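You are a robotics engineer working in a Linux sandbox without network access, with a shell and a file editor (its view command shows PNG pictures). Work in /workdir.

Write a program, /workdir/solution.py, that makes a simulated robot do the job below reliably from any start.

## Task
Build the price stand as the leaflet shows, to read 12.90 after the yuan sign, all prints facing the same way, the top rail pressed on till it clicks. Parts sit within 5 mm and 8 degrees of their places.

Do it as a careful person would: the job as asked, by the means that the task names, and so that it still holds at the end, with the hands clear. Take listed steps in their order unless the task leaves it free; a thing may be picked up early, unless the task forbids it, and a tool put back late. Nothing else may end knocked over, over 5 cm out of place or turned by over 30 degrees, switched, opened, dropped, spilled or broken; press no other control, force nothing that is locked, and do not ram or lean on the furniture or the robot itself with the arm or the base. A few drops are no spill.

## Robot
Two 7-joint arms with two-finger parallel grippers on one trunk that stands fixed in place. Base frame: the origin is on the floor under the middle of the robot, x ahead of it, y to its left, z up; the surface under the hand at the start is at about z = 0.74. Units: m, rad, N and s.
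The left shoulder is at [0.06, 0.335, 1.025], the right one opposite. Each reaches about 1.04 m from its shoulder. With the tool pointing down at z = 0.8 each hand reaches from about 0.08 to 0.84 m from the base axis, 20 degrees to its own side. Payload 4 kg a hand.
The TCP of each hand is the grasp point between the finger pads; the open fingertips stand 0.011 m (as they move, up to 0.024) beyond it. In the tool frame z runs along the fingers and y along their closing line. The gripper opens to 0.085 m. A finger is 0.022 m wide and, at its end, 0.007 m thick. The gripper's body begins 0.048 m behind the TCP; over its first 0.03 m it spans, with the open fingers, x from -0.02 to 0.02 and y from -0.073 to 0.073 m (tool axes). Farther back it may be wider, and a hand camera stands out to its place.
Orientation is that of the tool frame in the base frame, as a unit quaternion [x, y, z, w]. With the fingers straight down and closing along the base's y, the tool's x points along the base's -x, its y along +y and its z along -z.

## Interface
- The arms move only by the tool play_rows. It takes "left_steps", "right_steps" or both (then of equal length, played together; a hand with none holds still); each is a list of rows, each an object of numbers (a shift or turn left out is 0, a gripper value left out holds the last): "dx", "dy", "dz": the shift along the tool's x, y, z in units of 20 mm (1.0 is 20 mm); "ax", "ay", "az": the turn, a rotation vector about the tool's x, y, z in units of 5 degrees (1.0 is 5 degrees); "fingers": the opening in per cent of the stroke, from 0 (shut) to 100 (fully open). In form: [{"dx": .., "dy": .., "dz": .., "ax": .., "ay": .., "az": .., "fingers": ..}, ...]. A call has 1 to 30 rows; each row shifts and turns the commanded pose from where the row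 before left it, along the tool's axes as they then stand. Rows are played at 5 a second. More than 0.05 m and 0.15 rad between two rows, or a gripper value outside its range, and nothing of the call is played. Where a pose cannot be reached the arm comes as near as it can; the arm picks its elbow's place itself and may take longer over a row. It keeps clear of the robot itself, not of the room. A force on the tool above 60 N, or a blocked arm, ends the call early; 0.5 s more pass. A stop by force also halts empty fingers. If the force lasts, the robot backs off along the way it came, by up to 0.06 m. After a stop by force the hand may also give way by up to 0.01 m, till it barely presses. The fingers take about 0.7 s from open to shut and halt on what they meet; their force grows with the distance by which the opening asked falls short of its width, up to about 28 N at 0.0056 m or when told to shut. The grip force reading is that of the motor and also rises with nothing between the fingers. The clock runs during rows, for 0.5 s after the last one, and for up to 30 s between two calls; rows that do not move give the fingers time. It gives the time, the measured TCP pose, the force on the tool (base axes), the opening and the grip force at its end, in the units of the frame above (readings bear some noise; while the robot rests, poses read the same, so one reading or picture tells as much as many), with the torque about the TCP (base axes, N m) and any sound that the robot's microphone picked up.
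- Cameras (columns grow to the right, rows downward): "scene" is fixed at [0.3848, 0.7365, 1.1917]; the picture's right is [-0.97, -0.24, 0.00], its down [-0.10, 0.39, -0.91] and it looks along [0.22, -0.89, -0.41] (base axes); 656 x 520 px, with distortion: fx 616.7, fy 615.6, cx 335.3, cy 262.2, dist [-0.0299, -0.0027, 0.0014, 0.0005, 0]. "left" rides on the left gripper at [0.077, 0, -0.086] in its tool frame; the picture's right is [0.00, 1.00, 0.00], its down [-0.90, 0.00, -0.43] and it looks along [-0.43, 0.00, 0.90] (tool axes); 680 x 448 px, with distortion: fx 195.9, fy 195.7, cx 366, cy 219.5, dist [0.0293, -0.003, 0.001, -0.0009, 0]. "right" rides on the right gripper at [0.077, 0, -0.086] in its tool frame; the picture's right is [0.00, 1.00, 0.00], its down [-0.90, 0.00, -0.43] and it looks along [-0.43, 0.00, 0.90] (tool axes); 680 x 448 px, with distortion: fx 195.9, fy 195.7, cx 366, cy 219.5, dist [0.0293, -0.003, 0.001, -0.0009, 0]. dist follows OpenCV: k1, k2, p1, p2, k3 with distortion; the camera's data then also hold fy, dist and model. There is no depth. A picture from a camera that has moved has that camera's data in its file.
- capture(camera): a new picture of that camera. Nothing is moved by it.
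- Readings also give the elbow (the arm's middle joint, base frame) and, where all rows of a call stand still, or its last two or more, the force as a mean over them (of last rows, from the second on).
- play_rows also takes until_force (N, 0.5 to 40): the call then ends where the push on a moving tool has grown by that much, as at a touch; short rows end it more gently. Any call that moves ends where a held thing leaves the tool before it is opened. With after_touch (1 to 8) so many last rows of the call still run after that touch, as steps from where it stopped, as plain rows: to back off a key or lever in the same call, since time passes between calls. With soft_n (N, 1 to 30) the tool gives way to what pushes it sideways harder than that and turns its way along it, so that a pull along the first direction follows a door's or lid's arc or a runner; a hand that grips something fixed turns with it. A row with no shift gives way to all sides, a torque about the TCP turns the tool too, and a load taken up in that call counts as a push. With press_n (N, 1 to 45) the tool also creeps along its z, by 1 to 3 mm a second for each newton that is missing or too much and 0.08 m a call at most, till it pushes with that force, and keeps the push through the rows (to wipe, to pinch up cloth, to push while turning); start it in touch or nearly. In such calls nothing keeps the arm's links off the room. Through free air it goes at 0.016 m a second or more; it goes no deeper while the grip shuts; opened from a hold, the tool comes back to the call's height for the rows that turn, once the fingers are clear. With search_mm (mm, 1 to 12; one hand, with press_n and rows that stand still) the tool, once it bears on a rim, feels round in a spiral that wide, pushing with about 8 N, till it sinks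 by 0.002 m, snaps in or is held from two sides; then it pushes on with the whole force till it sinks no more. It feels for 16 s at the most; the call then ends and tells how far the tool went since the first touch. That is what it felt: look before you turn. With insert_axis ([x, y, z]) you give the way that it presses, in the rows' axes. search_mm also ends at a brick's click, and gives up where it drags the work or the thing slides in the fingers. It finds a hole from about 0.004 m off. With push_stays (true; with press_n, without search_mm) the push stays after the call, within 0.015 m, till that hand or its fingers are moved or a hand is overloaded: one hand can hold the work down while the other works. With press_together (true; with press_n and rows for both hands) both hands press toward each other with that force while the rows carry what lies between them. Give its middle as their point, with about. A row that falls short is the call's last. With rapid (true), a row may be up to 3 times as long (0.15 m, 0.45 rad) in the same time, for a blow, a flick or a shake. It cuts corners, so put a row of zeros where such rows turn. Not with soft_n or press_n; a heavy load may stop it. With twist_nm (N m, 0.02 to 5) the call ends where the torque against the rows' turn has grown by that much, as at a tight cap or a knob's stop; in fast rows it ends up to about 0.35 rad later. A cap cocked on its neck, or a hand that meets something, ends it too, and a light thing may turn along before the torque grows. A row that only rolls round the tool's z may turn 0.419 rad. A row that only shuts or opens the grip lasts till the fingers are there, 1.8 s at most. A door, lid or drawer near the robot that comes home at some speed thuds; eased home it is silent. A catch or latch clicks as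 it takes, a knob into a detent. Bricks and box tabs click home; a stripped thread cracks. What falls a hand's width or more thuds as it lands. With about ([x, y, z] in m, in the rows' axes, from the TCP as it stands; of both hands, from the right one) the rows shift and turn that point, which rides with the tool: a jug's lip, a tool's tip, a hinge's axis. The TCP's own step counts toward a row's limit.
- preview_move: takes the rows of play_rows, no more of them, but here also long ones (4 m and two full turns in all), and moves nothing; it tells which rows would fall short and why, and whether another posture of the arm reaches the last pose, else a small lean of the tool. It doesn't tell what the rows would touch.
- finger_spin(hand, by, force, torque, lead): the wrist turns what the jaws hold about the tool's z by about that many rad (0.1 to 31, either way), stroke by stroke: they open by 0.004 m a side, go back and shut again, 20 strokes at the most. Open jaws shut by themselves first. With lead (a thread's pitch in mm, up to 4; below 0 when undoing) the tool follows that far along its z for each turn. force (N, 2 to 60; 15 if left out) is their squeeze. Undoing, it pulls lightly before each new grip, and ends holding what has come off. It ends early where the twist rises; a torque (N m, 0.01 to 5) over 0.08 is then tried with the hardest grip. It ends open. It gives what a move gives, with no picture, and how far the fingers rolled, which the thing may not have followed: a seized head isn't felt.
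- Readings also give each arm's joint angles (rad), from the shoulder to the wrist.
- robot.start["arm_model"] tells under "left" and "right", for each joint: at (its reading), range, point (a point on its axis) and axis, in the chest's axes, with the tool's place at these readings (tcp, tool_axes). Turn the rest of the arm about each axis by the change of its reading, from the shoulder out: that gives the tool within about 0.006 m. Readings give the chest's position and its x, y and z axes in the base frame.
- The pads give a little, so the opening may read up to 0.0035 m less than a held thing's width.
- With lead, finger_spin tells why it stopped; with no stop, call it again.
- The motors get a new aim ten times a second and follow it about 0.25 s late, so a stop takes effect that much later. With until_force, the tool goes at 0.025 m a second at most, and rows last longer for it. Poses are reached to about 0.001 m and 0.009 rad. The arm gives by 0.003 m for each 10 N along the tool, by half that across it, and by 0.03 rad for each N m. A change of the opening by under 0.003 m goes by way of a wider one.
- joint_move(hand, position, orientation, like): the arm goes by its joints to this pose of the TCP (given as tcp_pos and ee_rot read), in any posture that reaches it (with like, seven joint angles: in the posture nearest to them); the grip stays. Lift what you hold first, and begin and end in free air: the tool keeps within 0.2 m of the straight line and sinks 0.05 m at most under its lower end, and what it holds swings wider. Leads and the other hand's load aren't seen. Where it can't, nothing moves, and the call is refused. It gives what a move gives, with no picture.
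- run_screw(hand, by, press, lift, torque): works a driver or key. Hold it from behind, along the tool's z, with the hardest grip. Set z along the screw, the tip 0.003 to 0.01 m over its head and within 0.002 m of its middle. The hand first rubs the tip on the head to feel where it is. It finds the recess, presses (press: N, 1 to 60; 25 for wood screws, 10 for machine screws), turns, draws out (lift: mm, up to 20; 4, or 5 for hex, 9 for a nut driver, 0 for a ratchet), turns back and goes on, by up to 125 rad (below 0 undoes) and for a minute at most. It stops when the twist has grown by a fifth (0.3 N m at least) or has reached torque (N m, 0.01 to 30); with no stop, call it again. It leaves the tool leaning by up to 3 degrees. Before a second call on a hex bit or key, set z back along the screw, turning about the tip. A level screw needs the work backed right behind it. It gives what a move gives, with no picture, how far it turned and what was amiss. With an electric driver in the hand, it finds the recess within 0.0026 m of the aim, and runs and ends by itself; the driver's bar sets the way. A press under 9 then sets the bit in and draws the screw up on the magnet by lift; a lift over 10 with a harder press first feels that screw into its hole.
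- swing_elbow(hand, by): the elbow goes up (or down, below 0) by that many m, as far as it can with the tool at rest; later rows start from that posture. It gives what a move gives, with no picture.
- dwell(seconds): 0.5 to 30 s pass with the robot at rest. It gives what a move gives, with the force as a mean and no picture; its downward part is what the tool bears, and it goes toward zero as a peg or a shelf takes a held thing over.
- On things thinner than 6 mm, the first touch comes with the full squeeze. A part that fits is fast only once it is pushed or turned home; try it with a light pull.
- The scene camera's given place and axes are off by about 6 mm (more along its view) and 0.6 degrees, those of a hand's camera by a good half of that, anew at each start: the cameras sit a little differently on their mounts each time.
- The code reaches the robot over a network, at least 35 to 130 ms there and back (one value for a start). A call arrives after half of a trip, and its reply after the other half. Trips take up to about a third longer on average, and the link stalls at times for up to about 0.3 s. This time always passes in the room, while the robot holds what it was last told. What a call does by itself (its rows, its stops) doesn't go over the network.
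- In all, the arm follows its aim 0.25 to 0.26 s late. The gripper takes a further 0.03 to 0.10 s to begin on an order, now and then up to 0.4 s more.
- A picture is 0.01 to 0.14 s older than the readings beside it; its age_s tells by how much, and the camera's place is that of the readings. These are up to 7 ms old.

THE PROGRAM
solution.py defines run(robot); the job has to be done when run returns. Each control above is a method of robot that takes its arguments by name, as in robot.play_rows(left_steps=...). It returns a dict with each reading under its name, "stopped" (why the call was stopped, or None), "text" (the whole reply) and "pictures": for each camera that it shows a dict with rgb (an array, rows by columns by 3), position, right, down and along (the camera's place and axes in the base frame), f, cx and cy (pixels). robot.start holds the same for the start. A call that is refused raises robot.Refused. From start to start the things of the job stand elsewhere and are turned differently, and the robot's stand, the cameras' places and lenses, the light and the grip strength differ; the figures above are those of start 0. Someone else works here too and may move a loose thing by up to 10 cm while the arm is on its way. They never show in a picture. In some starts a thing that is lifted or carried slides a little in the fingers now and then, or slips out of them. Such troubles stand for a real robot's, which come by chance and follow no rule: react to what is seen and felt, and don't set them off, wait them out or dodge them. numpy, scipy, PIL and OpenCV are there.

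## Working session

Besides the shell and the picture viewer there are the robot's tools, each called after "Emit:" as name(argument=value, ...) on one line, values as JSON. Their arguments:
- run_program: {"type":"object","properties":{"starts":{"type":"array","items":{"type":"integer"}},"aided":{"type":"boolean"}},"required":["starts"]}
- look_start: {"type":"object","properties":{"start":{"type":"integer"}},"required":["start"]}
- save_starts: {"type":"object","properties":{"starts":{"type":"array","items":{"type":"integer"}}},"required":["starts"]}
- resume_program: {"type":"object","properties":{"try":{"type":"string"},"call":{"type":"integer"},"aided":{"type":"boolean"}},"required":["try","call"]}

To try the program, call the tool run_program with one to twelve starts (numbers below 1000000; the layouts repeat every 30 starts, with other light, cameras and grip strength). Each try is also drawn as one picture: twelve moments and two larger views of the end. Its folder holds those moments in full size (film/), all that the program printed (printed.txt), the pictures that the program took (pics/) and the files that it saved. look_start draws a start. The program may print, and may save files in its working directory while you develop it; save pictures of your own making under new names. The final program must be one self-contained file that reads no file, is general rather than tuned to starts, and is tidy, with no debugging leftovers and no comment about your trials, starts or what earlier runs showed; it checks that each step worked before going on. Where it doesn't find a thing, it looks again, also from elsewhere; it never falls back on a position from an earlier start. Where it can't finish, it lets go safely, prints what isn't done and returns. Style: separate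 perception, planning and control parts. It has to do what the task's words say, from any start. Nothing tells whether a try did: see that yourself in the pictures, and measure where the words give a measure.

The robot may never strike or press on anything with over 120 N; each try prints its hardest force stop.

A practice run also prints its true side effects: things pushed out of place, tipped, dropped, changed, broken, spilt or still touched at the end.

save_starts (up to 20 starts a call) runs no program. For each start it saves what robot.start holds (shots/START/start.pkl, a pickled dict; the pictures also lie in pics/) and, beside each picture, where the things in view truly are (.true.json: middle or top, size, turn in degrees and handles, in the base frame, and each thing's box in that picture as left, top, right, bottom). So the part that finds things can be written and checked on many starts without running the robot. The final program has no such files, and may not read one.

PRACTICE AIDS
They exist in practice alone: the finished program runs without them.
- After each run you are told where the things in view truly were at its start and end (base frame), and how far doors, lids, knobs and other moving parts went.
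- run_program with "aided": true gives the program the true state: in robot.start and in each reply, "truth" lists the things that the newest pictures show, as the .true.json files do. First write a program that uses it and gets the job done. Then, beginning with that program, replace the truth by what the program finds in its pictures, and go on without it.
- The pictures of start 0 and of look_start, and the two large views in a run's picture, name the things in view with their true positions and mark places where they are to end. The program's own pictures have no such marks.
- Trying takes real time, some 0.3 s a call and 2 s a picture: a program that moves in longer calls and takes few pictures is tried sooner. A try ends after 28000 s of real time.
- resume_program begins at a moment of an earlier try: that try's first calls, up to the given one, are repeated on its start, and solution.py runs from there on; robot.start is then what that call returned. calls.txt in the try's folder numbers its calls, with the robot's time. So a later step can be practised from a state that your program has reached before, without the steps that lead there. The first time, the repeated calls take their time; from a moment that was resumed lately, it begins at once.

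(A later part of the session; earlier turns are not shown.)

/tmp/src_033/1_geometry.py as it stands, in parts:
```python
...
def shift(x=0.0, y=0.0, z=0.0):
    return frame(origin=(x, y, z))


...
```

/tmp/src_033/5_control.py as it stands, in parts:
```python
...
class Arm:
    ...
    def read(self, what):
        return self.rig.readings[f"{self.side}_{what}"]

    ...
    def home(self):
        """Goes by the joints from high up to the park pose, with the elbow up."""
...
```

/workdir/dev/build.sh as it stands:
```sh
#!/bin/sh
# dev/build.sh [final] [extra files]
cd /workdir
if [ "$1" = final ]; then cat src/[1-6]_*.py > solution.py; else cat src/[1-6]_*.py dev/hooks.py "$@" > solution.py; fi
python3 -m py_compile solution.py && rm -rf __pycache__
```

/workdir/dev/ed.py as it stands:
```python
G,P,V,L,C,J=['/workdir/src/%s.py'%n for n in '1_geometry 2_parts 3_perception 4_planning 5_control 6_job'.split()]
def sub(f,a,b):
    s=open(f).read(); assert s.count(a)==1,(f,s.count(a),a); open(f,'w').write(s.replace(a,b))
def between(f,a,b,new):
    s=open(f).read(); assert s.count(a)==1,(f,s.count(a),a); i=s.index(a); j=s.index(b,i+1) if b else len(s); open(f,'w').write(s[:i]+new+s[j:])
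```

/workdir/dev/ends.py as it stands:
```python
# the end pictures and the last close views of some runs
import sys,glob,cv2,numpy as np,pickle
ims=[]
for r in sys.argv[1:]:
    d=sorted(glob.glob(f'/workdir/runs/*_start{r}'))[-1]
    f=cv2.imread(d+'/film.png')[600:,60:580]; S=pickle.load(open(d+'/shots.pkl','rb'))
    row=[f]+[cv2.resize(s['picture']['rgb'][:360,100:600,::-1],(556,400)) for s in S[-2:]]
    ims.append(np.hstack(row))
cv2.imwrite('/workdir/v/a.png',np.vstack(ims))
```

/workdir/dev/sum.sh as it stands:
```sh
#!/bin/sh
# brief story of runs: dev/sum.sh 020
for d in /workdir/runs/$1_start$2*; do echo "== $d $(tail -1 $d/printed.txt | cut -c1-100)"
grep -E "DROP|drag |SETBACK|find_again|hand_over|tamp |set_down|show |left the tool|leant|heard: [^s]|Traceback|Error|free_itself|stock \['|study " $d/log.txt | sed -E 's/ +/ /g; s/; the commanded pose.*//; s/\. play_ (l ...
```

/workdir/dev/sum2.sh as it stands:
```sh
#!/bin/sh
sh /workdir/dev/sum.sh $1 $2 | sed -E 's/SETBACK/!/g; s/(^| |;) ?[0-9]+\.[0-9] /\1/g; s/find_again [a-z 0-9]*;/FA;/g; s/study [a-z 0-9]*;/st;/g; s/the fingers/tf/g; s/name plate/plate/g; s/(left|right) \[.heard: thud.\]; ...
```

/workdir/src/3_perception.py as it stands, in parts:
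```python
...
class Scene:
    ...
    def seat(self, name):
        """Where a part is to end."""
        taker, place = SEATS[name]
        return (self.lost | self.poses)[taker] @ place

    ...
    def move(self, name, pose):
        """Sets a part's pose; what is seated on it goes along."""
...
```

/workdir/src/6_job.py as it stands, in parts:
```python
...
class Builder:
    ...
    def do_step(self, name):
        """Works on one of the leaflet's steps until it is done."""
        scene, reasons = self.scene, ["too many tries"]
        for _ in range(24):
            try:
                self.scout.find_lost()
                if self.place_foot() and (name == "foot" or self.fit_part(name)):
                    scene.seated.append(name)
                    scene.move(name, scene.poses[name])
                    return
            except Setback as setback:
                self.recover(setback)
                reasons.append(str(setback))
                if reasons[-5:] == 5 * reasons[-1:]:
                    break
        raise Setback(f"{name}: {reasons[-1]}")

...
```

```bash
cd /workdir && for n in pole cassette "top rail" star; do echo "== $n"; for d in runs/0{24,25,29,31,32,33}_*; do grep -h "check_seat $n" $d/log.txt 2>/dev/null | head -1 | sed -E 's/.*off seat \(([^|]*)\|.*\) (.*)/\1 \2/' | awk '{printf "%s%s ", $3, substr($4,1,2)=="ho"?"":substr($4,1,2)}'; done; echo; done; grep -n "SEATS = " -A16 src/2_parts.py; grep -n "SEATED" src/*.py
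```

```text
== pole
0.5 pole[3 0.9 0.9 -2.1 0.7 1.3 0.4 1.0 -0.1 -0.3 0.6 -0.4 0.7 0.4 -0.5 -0.8 1.7 -1.1 0.6 0.1 0.2 -0.3 -0.4 8.6hi 0.4 -0.2 -0.8 0.8 0.6 2.0 -0.4 -0.5 -0.6 3.4 0.6 -1.3 0.5 1.7 1.9 0.4 -0.2 0.6 -0.4 -0.1 -1.0 -0.1 -3.6 1.1 1.3 0.6 -0.5 -0.0 0.9 -1.0 2.0 
== cassette
0.9 0.7 0.4 2.2 0.2 0.5 -0.2 0.5 1.0 0.0 0.4 0.6 0.6 0.1 0.8 0.9 -0.3 0.4 1.1 0.7 1.7 2.1 1.3 0.1 0.7 1.5 -0.2 0.0 -0.5 1.4 1.5 2.1 -2.0 0.1 3.0 0.3 -1.1 -0.3 -0.3 -0.4 -0.3 1.3 0.9 1.2 0.6 4.0hi 0.5 -0.8 -0.5 0.0 0.2 0.8 2.2 -1.6 
== top rail
-0.2 -0.0 -0.1 0.1 0.0 0.4 -0.3 1.1 0.3 -0.1 0.7 0.2 0.0 -0.1 0.2 2.9hi -0.0 -0.4 -0.6 -0.2 -0.3 0.0 0.4 -0.3 -0.0 0.0 0.5 -0.2 -0.8 0.2 0.5 -0.7 0.5 -0.1 0.2 0.2 0.6 -0.6 -0.0 0.5 -0.6 0.2 0.4 -0.5 -0.2 -0.3 0.1 -0.3 -0.2 -0.7 -0.2 -0.2 0.2 
== star
0.3 -0.2 0.6 0.1 -0.0 0.3 -0.1 0.1 -0.2 0.4 0.2 0.1 0.3 0.1 0.2 0.8 0.3 0.1 -0.1 0.4 -0.2 0.2 0.2 0.4 0.7 0.3 0.1 0.5 0.8 0.2 0.6 0.5 -0.6 0.2 0.3 0.2 1.3 0.4 -0.4 0.6 0.8 0.2 0.7 0.4 -0.4 0.1 0.1 0.6 0.6 0.1 0.4 0.2 
287:SEATS = {
288-    "name plate": ("foot", shift(0, -42 * MM, 18 * MM)),
289-    "pole": ("foot", shift(0, 12 * MM, 18 * MM)),
290-    "cassette": ("pole", shift(z=56.5 * MM)),
291-    **{
292-        f"tile {figure}": ("cassette", shift(40 * MM * slot, 0, 36.5 * MM))
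293-        for slot, figure in enumerate(PRICE, -2)
294-    },
295-    "top rail": ("cassette", shift(z=91.5 * MM)),
296-    "star": ("top rail", shift(z=12 * MM)),
297-}
298-
299-CARDS = ("name plate", "star")  # they stand loosely in their seats, with nothing on them
300-
301-# The holders in which parts stand on the racks, in the part's axes.
302-HOLDERS = {
303-    "name plate": Body([box(-64, 64, -6, 6, 0, 9)]),
src/3_perception.py:24:SEATED = slack(1, 1, 3, 2, 1, 1)
src/6_job.py:124:        pose, share = best_fit(scene, views, name, guesses, SEATED)
src/6_job.py:127:            pose, share = best_fit(scene, views, name, guesses, SEATED)
src/6_job.py:138:            loose = resting_slack(name, EYE) if name == "foot" else SEATED
```

```bash
cd /workdir && sed -n 1,134p src/3_perception.py
```

```text
# ======================================================================================
# Perception
#
# A part is first found roughly by its colour in several views. Its outline is then fitted
# to the edges in the pictures, and its print tells which way round it is.
# ======================================================================================

HUES = {"red": (0, 1), "yellow": (1, 2), "vivid": (0, 2)}  # the stronger and weaker channel
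ALIKE = {"red": ("red", "vivid"), "yellow": ("yellow", "vivid"), "vivid": tuple(HUES)}
ALIKE |= {"dark": ("dark", "hand"), "pale": ("light",)}
TABLE_AREA = (0.22, 0.95, -0.55, 0.45)
LOOSE_PARTS = {"foot": (X, Y), "top rail": (X,)}  # and the ways in which a slide shows least
BLOT = Body([box(-50, 50, -50, 50, -5, 5)], 50 * MM)
SURE = 0.35  # the support from which a fit is believed
FAINT = 0.25  # the support from which it is worth going on with


def slack(x, y, z, round_x, round_y, round_z):
    """How unsure a pose is along (mm) and round (degrees) its own axes."""
    return np.r_[np.array([x, y, z]) * MM, np.radians([round_x, round_y, round_z])]


STANDING = slack(10, 10, 0.5, 1, 0.3, 5)
SEATED = slack(1, 1, 3, 2, 1, 1)
LOOSE = slack(10, 10, 10, 10, 10, 10)
ERROR_SLACK = {"arm": slack(1.5, 1.5, 1, 0.01, 0.01, 0.1), "camera": slack(3, 3, 3, 0.4, 0.4, 0.4)}


def level(rgb, look):
    """A measure that grows evenly with the share of a pixel that has the look."""
    if look in HUES:
        return 0.45 * rgb[..., HUES[look][0]] - rgb[..., HUES[look][1]]
    return np.minimum(rgb[..., 0], rgb[..., 1] + 0.1) if look == "light" else -rgb.mean(-1)


def strength(rgb, look):
    """The same measure, freed from how well the spot is lit."""
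    if look in HUES:
        strong, weak = (rgb[..., channel] for channel in HUES[look])
        return 3 * (strong - weak) / (strong + weak + 0.15)
    return 2 * np.log(abs(level(rgb, look)) + 0.3) * (1 if look == "light" else -1)


def sample(image, pixels):
    """The image's values at an array of pixel places with two leading axes."""
    return cv2.remap(image, pixels.astype(np.float32), None, cv2.INTER_LINEAR)


@dataclass
class Hand:
    side: str
    chain: Chain
    angles: np.ndarray = None
    pose: np.ndarray = None
    opening: float = 0.0
    load: str = None
    grip: Grip = None
    setbacks: int = 0  # since it took hold of its load


class Scene:
    """What is known: where the parts and hands are, and what else stands on the table."""

    def __init__(self):
        self.poses = {}
        self.lost = {}  # the last poses of parts that have to be found again
        self.rests = {}  # the poses in which parts were last gripped or let go
        self.leads = {}  # how clearly it was seen which way round a part is
        self.seated = []
        self.fixtures = {}
        self.hands = {}
        self.errors = {(side, what): EYE for side in SIDE for what in ("arm", "camera")}

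    @property
    def floor(self):
        """The height under which there may be things that aren't known."""
        return TABLE if len(self.poses) == len(KINDS) else TABLE + 0.1

    def body(self, name):
        return KINDS[name].body, self.poses[name]

    def middle(self, name):
        return carry(self.poses[name], KINDS[name].body.middle)

    def is_oriented(self, name):
        return self.leads.get(name, np.inf) > 0.4

    def bodies(self, but=(), changed=None):
        """The body, pose and look of the parts and fixtures."""
        poses = self.poses | (changed or {})
        parts = [(KINDS[n].body, pose, KINDS[n].look) for n, pose in poses.items() if n not in but]
        fixtures = {name: fixture for name, fixture in self.fixtures.items() if name not in but}
        return parts + [(*f, "light" if n == "leaflet" else None) for n, f in fixtures.items()]

    def seat(self, name):
        """Where a part is to end."""
        taker, place = SEATS[name]
        return (self.lost | self.poses)[taker] @ place

    def nearest_seat(self, name, pose):
        """A part's seat, turned as near to a pose as the part's shape allows."""
        seats = [self.seat(name) @ twin for twin in KINDS[name].twins]
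        return min(seats, key=lambda seat: gap(seat, pose)[1])

    def seating(self, name):
        """Whether a part is "home" in its seat, stands "high" in it, or is "out" of it."""
        pose = self.aligned(name, self.poses[name])
        error = carry(inv(self.seat(name)), pose[:3, 3])
        if norm(error[:2]) > 4 * MM or gap(self.seat(name), pose)[1] > 8 or error[2] < -5 * MM:
            return "out"
        tilt = abs(pose[2, 0] - self.seat(name)[2, 0]) * KINDS[name].body.high[0]
        if error[2] < 3.5 * MM and error[2] + tilt < 4.5 * MM:
            return "home"
        return "high" if error[2] < KINDS[name].depth * 2 / 3 else "out"

    def aligned(self, name, pose):
        """The same place of a part, in the axes that are most like those of its seat."""
        return pose @ inv(self.nearest_seat(name, pose)) @ self.seat(name)

    def move(self, name, pose):
        """Sets a part's pose; what is seated on it goes along."""
        before = self.lost.pop(name) if name in self.lost else self.poses[name]
        if name in self.seated and name in SEATS:
            pose, before = self.aligned(name, pose), self.aligned(name, before)
        self.poses[name] = pose
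        for other in self.seated:
            if other in SEATS and SEATS[other][0] == name and other in self.poses:
                self.move(other, pose @ inv(before) @ self.poses[other])

    def forget(self, name):
        """Notes that a part is no longer where it was."""
        if name in self.poses:
            self.lost[name] = self.poses.pop(name)
```

```bash
cd /workdir && python3 - <<'E'
exec(open('/workdir/dev/ed.py').read())
sub(V,'''    def forget(self, name):
''','''    def count_seated(self, name):
        """Notes that a part is home. The pole's seat tells its height better than pictures do."""
        self.seated.append(name)
        sunk = self.seat(name)[2, 3] - self.poses[name][2, 3] if name == "pole" else 0
        self.move(name, shift(z=sunk) @ self.poses[name])

    def forget(self, name):
''')
sub(J,'''                    scene.seated.append(name)
                    scene.move(name, scene.poses[name])
''','''                    scene.count_seated(name)
''')
E
grep -n "seated" dev/hooks.py; sh dev/build.sh; awk 'length>100' src/*.py | head
```

```text
59:        _SHOTS.append(dict(side=v.side, picture=pic, hands={s: (self.arms[s].hand.opening, p) for s, (b, p) in v.readings.items()}, truth=T, poses=dict(self.scene.poses), errors=dict(self.scene.errors), seated=list(self.scene.seated), clock=self.readings['clock'], fixtures={n: (b.corners, p) for n, (b, p) in self.scene.fixtures.items()}, grips={s: (h.load, h.grip and (h.grip.pose, h.grip.width, h.grip.pose), h.pose) for s, h in self.scene.hands.items()}))
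```

Emit:
run_program(starts=[470,471,472,473,474,475,476,477,478,479])

```text
start 470: the program ran to its end; ended at 506 s after 343 calls; force stops 0; side effects: none; picture: runs/034_start470/film.png
truly, at the start (base frame, m): price stand foot middle [0.497, 0.021, 0.766], turned 146.0 degrees; square pole middle [0.555, 0.17, 0.788], turned -90.0 degrees; figure cassette middle [0.74, 0.26, 0.796], turned -90.0 degrees; yuan sign tile middle [0.55, -0.26, 0.777], turned -90.0 degrees; figure one tile middle [0.7, -0.14, 0.777], turned -90.0 degrees; figure two tile middle [0.625, -0.2, 0.777], turned -90.0 degrees; figure nine tile middle [0.55, -0.14, 0.777], turned -90.0 degrees; figure nought tile middle [0.625, -0.14, 0.777], turned -90.0 degrees; sale star middle [0.701, -0.245, 0.784], turned -90.0 degrees; name plate middle [0.555, 0.29, 0.764], turned -90.0 degrees; top rail middle [0.379, 0.284, 0.752], turned -59.0 degrees; figure five tile middle [0.55, -0.2, 0.777], turned -90.0 degrees; figure seven tile middle [0.625, -0.26, 0.777], turned -90.0 degrees; cup price ticket middle [0.645, 0.46, 0.767], turned -180.0 degrees; shelf divider middle [0.665, 0.505, 0.791], turned 0.0 degrees
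truly, at the end (base frame, m): price stand foot middle [0.461, 0.026, 0.766], turned 145.0 degrees; square pole middle [0.454, 0.016, 0.8], turned -125.0 degrees; figure cassette middle [0.454, 0.016, 0.864], turned 145.0 degrees; yuan sign tile middle [0.52, -0.03, 0.882], turned 145.0 degrees; figure one tile middle [0.487, -0.007, 0.882], turned 145.0 degrees; figure two tile middle [0.454, 0.016, 0.882], turned 145.0 degrees; figure nine tile middle [0.422, 0.039, 0.882], turned 146.0 degrees; figure nought tile middle [0.389, 0.062, 0.882], turned 146.0 degrees; sale star middle [0.454, 0.016, 0.956], turned 145.0 degrees; name plate middle [0.485, 0.061, 0.776], turned 145.0 degrees; top rail middle [0.454, 0.016, 0.918], turned -35.0 degrees; figure five tile middle [0.55, -0.2, 0.777], turned -90.0 degrees; figure seven tile middle [0.625, -0.26, 0.777], turned -90.0 degrees; cup price ticket middle [0.645, 0.46, 0.767], turned -180.0 degrees; shelf divider middle [0.665, 0.505, 0.791], turned 0.0 degrees; shelf divider middle [0.665, 0.55, 0.791], turned 0.0 degrees
The price stand is built.

start 471: the program ran to its end; ended at 690 s after 444 calls; force stops 0; side effects: none; picture: runs/034_start471/film.png
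truly, at the start (base frame, m): price stand foot middle [0.689, -0.03, 0.766], turned -105.0 degrees; square pole middle [0.555, 0.12, 0.788], turned -90.0 degrees; figure cassette middle [0.74, 0.21, 0.796], turned -90.0 degrees; yuan sign tile middle [0.55, -0.31, 0.777], turned -90.0 degrees; figure one tile middle [0.7, -0.19, 0.777], turned -90.0 degrees; figure two tile middle [0.625, -0.25, 0.777], turned -90.0 degrees; figure nine tile middle [0.55, -0.19, 0.777], turned -90.0 degrees; figure nought tile middle [0.625, -0.19, 0.777], turned -90.0 degrees; sale star middle [0.701, -0.295, 0.784], turned -90.0 degrees; name plate middle [0.555, 0.24, 0.764], turned -90.0 degrees; top rail middle [0.643, 0.256, 0.758], turned -91.0 degrees; figure five tile middle [0.55, -0.25, 0.777], turned -90.0 degrees; figure seven tile middle [0.625, -0.31, 0.777], turned -90.0 degrees; cup price ticket middle [0.645, 0.41, 0.767], turned -180.0 degrees; shelf divider middle [0.665, 0.455, 0.791], turned 0.0 degrees; shelf divider middle [0.665, 0.5, 0.791], turned 0.0 degrees
truly, at the end (base frame, m): price stand foot middle [0.442, -0.028, 0.766], turned -105.0 degrees; square pole middle [0.453, -0.031, 0.8], turned -105.0 degrees; figure cassette middle [0.453, -0.031, 0.864], turned -105.0 degrees; yuan sign tile middle [0.475, 0.046, 0.882], turned -105.0 degrees; figure one tile middle [0.464, 0.008, 0.882], turned -105.0 degrees; figure two tile middle [0.453, -0.03, 0.882], turned -105.0 degrees; figure nine tile middle [0.443, -0.069, 0.882], turned -105.0 degrees; figure nought tile middle [0.432, -0.108, 0.882], turned -105.0 degrees; sale star middle [0.453, -0.03, 0.956], turned -105.0 degrees; name plate middle [0.401, -0.017, 0.776], turned -105.0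 degrees; top rail middle [0.453, -0.031, 0.918], turned -105.0 degrees; figure five tile middle [0.55, -0.25, 0.777], turned -90.0 degrees; figure seven tile middle [0.625, -0.31, 0.777], turned -90.0 degrees; cup price ticket middle [0.645, 0.41, 0.767], turned -180.0 degrees; green paper cup middle [0.555, 0.577, 0.765], turned -105.0 degrees; shelf divider middle [0.665, 0.455, 0.791], turned 0.0 degrees
The price stand is built.

start 472: the program ran to its end; ended at 475 s after 305 calls; force stops 0; side effects: none; picture: runs/034_start472/film.png
truly, at the start (base frame, m): price stand foot middle [0.467, 0.006, 0.766], turned -18.0 degrees; square pole middle [0.555, 0.17, 0.788], turned -90.0 degrees; figure cassette middle [0.74, 0.26, 0.796], turned -90.0 degrees; yuan sign tile middle [0.55, -0.26, 0.777], turned -90.0 degrees; figure one tile middle [0.7, -0.14, 0.777], turned -90.0 degrees; figure two tile middle [0.625, -0.2, 0.777], turned -90.0 degrees; figure nine tile middle [0.55, -0.14, 0.777], turned -90.0 degrees; figure nought tile middle [0.625, -0.14, 0.777], turned -90.0 degrees; sale star middle [0.701, -0.245, 0.784], turned -90.0 degrees; name plate middle [0.555, 0.29, 0.764], turned -90.0 degrees; top rail middle [0.627, 0.118, 0.757], turned 96.0 degrees; figure five tile middle [0.55, -0.2, 0.777], turned -90.0 degrees; cup price ticket middle [0.645, 0.46, 0.767], turned -180.0 degrees; figure seven tile middle [0.625, -0.26, 0.777], turned -90.0 degrees; shelf divider middle [0.665, 0.505, 0.791], turned 0.0 degrees; shelf divider middle [0.665, 0.55, 0.791], turned 0.0 degrees
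truly, at the end (base frame, m): price stand foot middle [0.467, 0.006, 0.766], turned -18.0 degrees; square pole middle [0.471, 0.018, 0.8], turned -108.0 degrees; figure cassette middle [0.471, 0.018, 0.864], turned -18.0 degrees; yuan sign tile middle [0.394, 0.042, 0.882], turned -18.0 degrees; figure one tile middle [0.432, 0.03, 0.882], turned -17.0 degrees; figure two tile middle [0.47, 0.018, 0.882], turned -18.0 degrees; figure nine tile middle [0.508, 0.005, 0.882], turned -18.0 degrees; figure nought tile middle [0.547, -0.007, 0.882], turned -18.0 degrees; sale star middle [0.47, 0.018, 0.956], turned -19.0 degrees; name plate middle [0.454, -0.035, 0.776], turned -18.0 degrees; top rail middle [0.471, 0.018, 0.918], turned 162.0 degrees; figure five tile middle [0.55, -0.2, 0.777], turned -90.0 degrees; figure seven tile middle [0.625, -0.26, 0.777], turned -90.0 degrees; cup price ticket middle [0.645, 0.46, 0.767], turned -180.0 degrees; shelf divider middle [0.665, 0.505, 0.791], turned 0.0 degrees; shelf divider middle [0.665, 0.55, 0.791], turned 0.0 degrees
The price stand is built.

start 473: the program ran to its end; ended at 508 s after 325 calls; force stops 0; side effects: none; picture: runs/034_start473/film.png
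truly, at the start (base frame, m): price stand foot middle [0.56, 0.006, 0.766], turned 18.0 degrees; square pole middle [0.605, 0.17, 0.788], turned -90.0 degrees; figure cassette middle [0.79, 0.26, 0.796], turned -90.0 degrees; yuan sign tile middle [0.6, -0.26, 0.777], turned -90.0 degrees; figure one tile middle [0.75, -0.14, 0.777], turned -90.0 degrees; figure two tile middle [0.675, -0.2, 0.777], turned -90.0 degrees; figure nine tile middle [0.6, -0.14, 0.777], turned -90.0 degrees; figure nought tile middle [0.675, -0.14, 0.777], turned -90.0 degrees; sale star middle [0.751, -0.245, 0.784], turned -90.0 degrees; name plate middle [0.605, 0.29, 0.764], turned -90.0 degrees; top rail middle [0.443, 0.231, 0.752], turned -62.0 degrees; figure five tile middle [0.6, -0.2, 0.777], turned -90.0 degrees; figure seven tile middle [0.675, -0.26, 0.777], turned -90.0 degrees
truly, at the end (base frame, m): price stand foot middle [0.485, 0.01, 0.766], turned 19.0 degrees; square pole middle [0.481, 0.022, 0.8], turned -71.0 degrees; figure cassette middle [0.481, 0.022, 0.864], turned 18.0 degrees; figure one tile middle [0.444, 0.009, 0.882], turned 18.0 degrees; figure two tile middle [0.481, 0.022, 0.882], turned 18.0 degrees; figure nine tile middle [0.519, 0.034, 0.882], turned 18.0 degrees; figure nought tile middle [0.557, 0.046, 0.882], turned 18.0 degrees; sale star middle [0.482, 0.021, 0.956], turned 19.0 degrees; name plate middle [0.499, -0.03, 0.776], turned 19.0 degrees; top rail middle [0.481, 0.022, 0.918], turned 18.0 degrees; figure five tile middle [0.6, -0.2, 0.777], turned -90.0 degrees; figure seven tile middle [0.675, -0.26, 0.777], turned -90.0 degrees; cup price ticket middle [0.695, 0.46, 0.767], turned -180.0 degrees; green paper cup middle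 [0.605, 0.627, 0.765], turned -105.0 degrees; shelf divider middle [0.715, 0.505, 0.791], turned 0.0 degrees; shelf divider middle [0.715, 0.55, 0.791], turned 0.0 degrees
The price stand is built.

start 474: the program ran to its end; ended at 521 s after 342 calls; force stops 0; side effects: none; picture: runs/034_start474/film.png
truly, at the start (base frame, m): price stand foot middle [0.582, -0.004, 0.766], turned -175.0 degrees; square pole middle [0.555, 0.17, 0.788], turned -90.0 degrees; figure cassette middle [0.74, 0.26, 0.796], turned -90.0 degrees; yuan sign tile middle [0.55, -0.26, 0.777], turned -90.0 degrees; figure one tile middle [0.7, -0.14, 0.777], turned -90.0 degrees; figure two tile middle [0.625, -0.2, 0.777], turned -90.0 degrees; figure nine tile middle [0.55, -0.14, 0.777], turned -90.0 degrees; figure nought tile middle [0.625, -0.14, 0.777], turned -90.0 degrees; sale star middle [0.701, -0.245, 0.784], turned -90.0 degrees; name plate middle [0.555, 0.29, 0.764], turned -90.0 degrees; top rail middle [0.648, 0.257, 0.758], turned -95.0 degrees; figure five tile middle [0.55, -0.2, 0.777], turned -90.0 degrees; figure seven tile middle [0.625, -0.26, 0.777], turned -90.0 degrees; cup price ticket middle [0.645, 0.46, 0.767], turned -180.0 degrees; shelf divider middle [0.665, 0.505, 0.791], turned 0.0 degrees
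truly, at the end (base frame, m): price stand foot middle [0.449, 0.028, 0.766], turned -176.0 degrees; square pole middle [0.45, 0.016, 0.8], turned -86.0 degrees; figure cassette middle [0.45, 0.016, 0.864], turned -176.0 degrees; yuan sign tile middle [0.53, 0.022, 0.882], turned -176.0 degrees; figure one tile middle [0.49, 0.019, 0.882], turned -176.0 degrees; figure two tile middle [0.45, 0.016, 0.882], turned -176.0 degrees; figure nine tile middle [0.411, 0.013, 0.882], turned -176.0 degrees; figure nought tile middle [0.37, 0.01, 0.882], turned -175.0 degrees; sale star middle [0.45, 0.016, 0.956], turned -176.0 degrees; name plate middle [0.445, 0.071, 0.776], turned -176.0 degrees; top rail middle [0.45, 0.016, 0.918], turned -176.0 degrees; figure five tile middle [0.55, -0.2, 0.777], turned -90.0 degrees; figure seven tile middle [0.625, -0.26, 0.777], turned -90.0 degrees; cup price ticket middle [0.645, 0.46, 0.767], turned -180.0 degrees; shelf divider middle [0.665, 0.505, 0.791], turned 0.0 degrees; shelf divider middle [0.665, 0.55, 0.791], turned 0.0 degrees
The price stand is built.

start 475: the program ran to its end; ended at 795 s after 481 calls; force stops 0; side effects: none; picture: runs/034_start475/film.png
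truly, at the start (base frame, m): price stand foot middle [0.502, -0.008, 0.766], turned 147.0 degrees; square pole middle [0.555, 0.17, 0.788], turned -90.0 degrees; figure cassette middle [0.74, 0.26, 0.796], turned -90.0 degrees; yuan sign tile middle [0.55, -0.26, 0.777], turned -90.0 degrees; figure one tile middle [0.7, -0.14, 0.777], turned -90.0 degrees; figure two tile middle [0.625, -0.2, 0.777], turned -90.0 degrees; figure nine tile middle [0.55, -0.14, 0.777], turned -90.0 degrees; figure nought tile middle [0.625, -0.14, 0.777], turned -90.0 degrees; sale star middle [0.701, -0.245, 0.784], turned -90.0 degrees; name plate middle [0.555, 0.29, 0.764], turned -90.0 degrees; top rail middle [0.634, 0.286, 0.758], turned 77.0 degrees; figure five tile middle [0.55, -0.2, 0.777], turned -90.0 degrees; figure seven tile middle [0.625, -0.26, 0.777], turned -90.0 degrees; cup price ticket middle [0.645, 0.46, 0.767], turned -180.0 degrees; shelf divider middle [0.665, 0.505, 0.791], turned 0.0 degrees; shelf divider middle [0.665, 0.55, 0.791], turned 0.0 degrees
truly, at the end (base frame, m): price stand foot middle [0.461, 0.026, 0.766], turned 147.0 degrees; square pole middle [0.454, 0.016, 0.8], turned -124.0 degrees; figure cassette middle [0.454, 0.016, 0.864], turned 146.0 degrees; yuan sign tile middle [0.52, -0.029, 0.882], turned 146.0 degrees; figure one tile middle [0.487, -0.007, 0.882], turned 146.0 degrees; figure two tile middle [0.454, 0.016, 0.882], turned 146.0 degrees; figure nine tile middle [0.422, 0.038, 0.882], turned 146.0 degrees; figure nought tile middle [0.388, 0.061, 0.882], turned 146.0 degrees; sale star middle [0.454, 0.016, 0.956], turned 145.0 degrees; name plate middle [0.484, 0.061, 0.776], turned 147.0 degrees; top rail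 middle [0.454, 0.016, 0.918], turned -35.0 degrees; figure five tile middle [0.55, -0.2, 0.777], turned -90.0 degrees; figure seven tile middle [0.625, -0.26, 0.777], turned -90.0 degrees; cup price ticket middle [0.645, 0.46, 0.767], turned -180.0 degrees; shelf divider middle [0.665, 0.505, 0.791], turned 0.0 degrees
The price stand is built.

start 476: the program ran to its end; ended at 586 s after 380 calls; force stops 0; side effects: none; picture: runs/034_start476/film.png
truly, at the start (base frame, m): price stand foot middle [0.684, 0.003, 0.766], turned 155.0 degrees; square pole middle [0.555, 0.17, 0.788], turned -90.0 degrees; figure cassette middle [0.74, 0.26, 0.796], turned -90.0 degrees; yuan sign tile middle [0.55, -0.26, 0.777], turned -90.0 degrees; figure one tile middle [0.7, -0.14, 0.777], turned -90.0 degrees; figure two tile middle [0.625, -0.2, 0.777], turned -90.0 degrees; figure nine tile middle [0.55, -0.14, 0.777], turned -90.0 degrees; figure nought tile middle [0.625, -0.14, 0.777], turned -90.0 degrees; sale star middle [0.701, -0.245, 0.784], turned -90.0 degrees; name plate middle [0.555, 0.29, 0.764], turned -90.0 degrees; top rail middle [0.442, 0.187, 0.752], turned 80.0 degrees; figure five tile middle [0.55, -0.2, 0.777], turned -90.0 degrees; figure seven tile middle [0.625, -0.26, 0.777], turned -90.0 degrees
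truly, at the end (base frame, m): price stand foot middle [0.462, 0.031, 0.766], turned 153.0 degrees; square pole middle [0.457, 0.02, 0.8], turned -117.0 degrees; figure cassette middle [0.457, 0.02, 0.864], turned 153.0 degrees; yuan sign tile middle [0.527, -0.017, 0.882], turned 153.0 degrees; figure one tile middle [0.492, 0.002, 0.882], turned 153.0 degrees; figure two tile middle [0.457, 0.02, 0.882], turned 154.0 degrees; figure nine tile middle [0.422, 0.038, 0.882], turned 153.0 degrees; figure nought tile middle [0.385, 0.057, 0.882], turned 153.0 degrees; sale star middle [0.457, 0.02, 0.956], turned 152.0 degrees; name plate middle [0.481, 0.069, 0.776], turned 154.0 degrees; top rail middle [0.457, 0.02, 0.918], turned -27.0 degrees; figure five tile middle [0.55, -0.2, 0.777], turned -90.0 degrees; figure seven tile middle [0.625, -0.26, 0.777], turned -90.0 degrees; cup price ticket middle [0.645, 0.46, 0.767], turned -180.0 degrees; shelf divider middle [0.665, 0.505, 0.791], turned 0.0 degrees; shelf divider middle [0.665, 0.55, 0.791], turned 0.0 degrees
The price stand is built.

start 477: the program ran to its end; ended at 547 s after 343 calls; force stops 0; side effects: none; picture: runs/034_start477/film.png
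truly, at the start (base frame, m): price stand foot middle [0.669, -0.012, 0.766], turned 0.0 degrees; square pole middle [0.605, 0.12, 0.788], turned -90.0 degrees; figure cassette middle [0.79, 0.21, 0.796], turned -90.0 degrees; yuan sign tile middle [0.6, -0.31, 0.777], turned -90.0 degrees; figure one tile middle [0.75, -0.19, 0.777], turned -90.0 degrees; figure two tile middle [0.675, -0.25, 0.777], turned -90.0 degrees; figure nine tile middle [0.6, -0.19, 0.777], turned -90.0 degrees; figure nought tile middle [0.675, -0.19, 0.777], turned -90.0 degrees; sale star middle [0.751, -0.295, 0.784], turned -90.0 degrees; name plate middle [0.605, 0.24, 0.764], turned -90.0 degrees; top rail middle [0.735, 0.243, 0.758], turned 95.0 degrees; figure five tile middle [0.6, -0.25, 0.777], turned -90.0 degrees; cup price ticket middle [0.695, 0.41, 0.767], turned -180.0 degrees; figure seven tile middle [0.675, -0.31, 0.777], turned -90.0 degrees; shelf divider middle [0.715, 0.455, 0.791], turned 0.0 degrees; shelf divider middle [0.715, 0.5, 0.791], turned 0.0 degrees
truly, at the end (base frame, m): price stand foot middle [0.478, -0.038, 0.766], turned 1.0 degrees; square pole middle [0.478, -0.026, 0.8], turned -90.0 degrees; figure cassette middle [0.478, -0.026, 0.864], turned 0.0 degrees; yuan sign tile middle [0.398, -0.025, 0.882], turned 0.0 degrees; figure one tile middle [0.437, -0.026, 0.882], turned 0.0 degrees; figure two tile middle [0.478, -0.026, 0.882], turned 0.0 degrees; figure nine tile middle [0.517, -0.026, 0.882], turned 0.0 degrees; figure nought tile middle [0.558, -0.026, 0.882], turned -1.0 degrees; sale star middle [0.478, -0.024, 0.956], turned -1.0 degrees; name plate middle [0.478, -0.081, 0.776], turned 1.0 degrees; top rail middle [0.478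, -0.026, 0.918], turned 0.0 degrees; figure five tile middle [0.6, -0.25, 0.777], turned -90.0 degrees; figure seven tile middle [0.675, -0.31, 0.777], turned -90.0 degrees; green paper cup middle [0.605, 0.577, 0.765], turned -105.0 degrees; cup price ticket middle [0.695, 0.41, 0.767], turned -180.0 degrees; shelf divider middle [0.715, 0.455, 0.791], turned 0.0 degrees
The price stand is built.

start 478: the program ran to its end; ended at 497 s after 341 calls; force stops 0; side effects: none; picture: runs/034_start478/film.png
truly, at the start (base frame, m): price stand foot middle [0.568, 0.017, 0.766], turned 27.0 degrees; square pole middle [0.555, 0.17, 0.788], turned -90.0 degrees; figure cassette middle [0.74, 0.26, 0.796], turned -90.0 degrees; yuan sign tile middle [0.55, -0.26, 0.777], turned -90.0 degrees; figure one tile middle [0.7, -0.14, 0.777], turned -90.0 degrees; figure two tile middle [0.625, -0.2, 0.777], turned -90.0 degrees; figure nine tile middle [0.55, -0.14, 0.777], turned -90.0 degrees; figure nought tile middle [0.625, -0.14, 0.777], turned -90.0 degrees; sale star middle [0.701, -0.245, 0.784], turned -90.0 degrees; name plate middle [0.555, 0.29, 0.764], turned -90.0 degrees; top rail middle [0.38, 0.233, 0.752], turned -107.0 degrees; figure five tile middle [0.55, -0.2, 0.777], turned -90.0 degrees; figure seven tile middle [0.625, -0.26, 0.777], turned -90.0 degrees; cup price ticket middle [0.645, 0.46, 0.767], turned -180.0 degrees; shelf divider middle [0.665, 0.505, 0.791], turned 0.0 degrees; shelf divider middle [0.665, 0.55, 0.791], turned 0.0 degrees
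truly, at the end (base frame, m): price stand foot middle [0.457, 0.011, 0.766], turned 28.0 degrees; square pole middle [0.451, 0.022, 0.8], turned -152.0 degrees; figure cassette middle [0.451, 0.022, 0.864], turned 28.0 degrees; yuan sign tile middle [0.381, -0.015, 0.882], turned 28.0 degrees; figure one tile middle [0.416, 0.004, 0.882], turned 27.0 degrees; figure two tile middle [0.451, 0.022, 0.882], turned 27.0 degrees; figure nine tile middle [0.486, 0.04, 0.882], turned 28.0 degrees; figure nought tile middle [0.523, 0.059, 0.882], turned 27.0 degrees; sale star middle [0.451, 0.022, 0.956], turned 27.0 degrees; name plate middle [0.476, -0.027, 0.776], turned 27.0 degrees; top rail middle [0.451, 0.022, 0.918], turned -153.0 degrees; figure five tile middle [0.55, -0.2, 0.777], turned -90.0 degrees; figure seven tile middle [0.625, -0.26, 0.777], turned -90.0 degrees; cup price ticket middle [0.645, 0.46, 0.767], turned -180.0 degrees; shelf divider middle [0.665, 0.505, 0.791], turned 0.0 degrees; green paper cup middle [0.555, 0.627, 0.765], turned -105.0 degrees
The price stand is built.

start 479: the program ran to its end; ended at 660 s after 413 calls; force stops 0; side effects: none; picture: runs/034_start479/film.png
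truly, at the start (base frame, m): price stand foot middle [0.692, 0.011, 0.766], turned -33.0 degrees; square pole middle [0.555, 0.17, 0.788], turned -90.0 degrees; figure cassette middle [0.74, 0.26, 0.796], turned -90.0 degrees; yuan sign tile middle [0.55, -0.26, 0.777], turned -90.0 degrees; figure one tile middle [0.7, -0.14, 0.777], turned -90.0 degrees; figure two tile middle [0.625, -0.2, 0.777], turned -90.0 degrees; figure nine tile middle [0.55, -0.14, 0.777], turned -90.0 degrees; figure nought tile middle [0.625, -0.14, 0.777], turned -90.0 degrees; sale star middle [0.701, -0.245, 0.784], turned -90.0 degrees; name plate middle [0.555, 0.29, 0.764], turned -90.0 degrees; top rail middle [0.397, 0.108, 0.752], turned -120.0 degrees; figure five tile middle [0.55, -0.2, 0.777], turned -90.0 degrees; figure seven tile middle [0.625, -0.26, 0.777], turned -90.0 degrees; cup price ticket middle [0.645, 0.46, 0.767], turned -180.0 degrees; shelf divider middle [0.665, 0.505, 0.791], turned 0.0 degrees
truly, at the end (base frame, m): price stand foot middle [0.445, 0.016, 0.766], turned -33.0 degrees; square pole middle [0.452, 0.026, 0.8], turned -123.0 degrees; figure cassette middle [0.452, 0.026, 0.864], turned -34.0 degrees; yuan sign tile middle [0.385, 0.071, 0.882], turned -34.0 degrees; figure one tile middle [0.419, 0.048, 0.882], turned -34.0 degrees; figure two tile middle [0.452, 0.027, 0.882], turned -34.0 degrees; figure nine tile middle [0.485, 0.004, 0.882], turned -34.0 degrees; figure nought tile middle [0.518, -0.018, 0.882], turned -34.0 degrees; sale star middle [0.453, 0.028, 0.956], turned -34.0 degrees; name plate middle [0.422, -0.02, 0.776], turned -33.0 degrees; top rail middle [0.452, 0.026, 0.918], turned -34.0 degrees; figure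 five tile middle [0.55, -0.2, 0.777], turned -90.0 degrees; figure seven tile middle [0.625, -0.26, 0.777], turned -90.0 degrees; cup price ticket middle [0.645, 0.46, 0.767], turned -180.0 degrees; shelf divider middle [0.665, 0.505, 0.791], turned 0.0 degrees; shelf divider middle [0.665, 0.55, 0.791], turned 0.0 degrees
The price stand is built.
```

View /workdir/runs/034_start473/film.png

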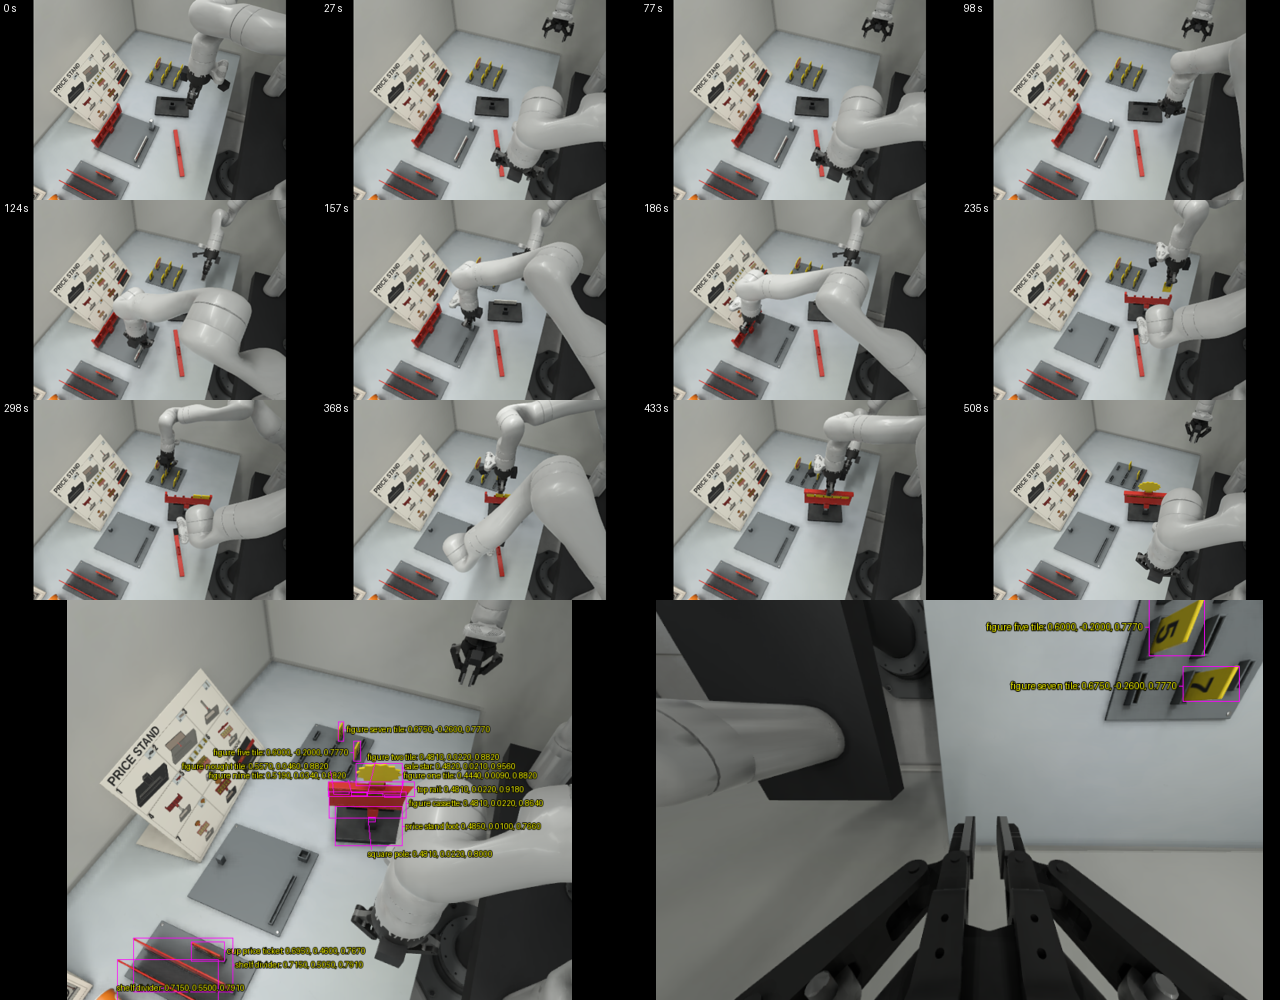

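```bash
cd /workdir && sh dev/sum2.sh 034 "" 900 | cut -c1-300
```

```text
== 034_start470 The price stand is built.
st;
== 034_start471 The price stand is built.
st;left  the held thing left the tool;!fell;FA;st;hand_over left;
== 034_start472 The price stand is built.

== 034_start473 The price stand is built.
st;
== 034_start474 The price stand is built.
st;
== 034_start475 The price stand is built.
st;left  the held thing left the tool;!fell;FA;st;hand_over left;show left;left  the held thing left the tool;!fell;FA;st;hand_over left;show left;!fell;FA;right  the held thing left the tool;st;hand_over right;
== 034_start476 The price stand is built.
set_down left ;st;
== 034_start477 The price stand is built.
st;
== 034_start478 The price stand is built.
st;
== 034_start479 The price stand is built.
set_down right ;st;FA;left  the held thing left the tool;st;FA;right  the held thing left the tool;st;
```

```bash
cd /workdir && python3 dev/ends.py 473 475 && echo ok; ls runs/034_start473/pics | tail -5
```

```text
ok
358_left.png
360_left.json
360_left.png
363_left.json
363_left.png
```

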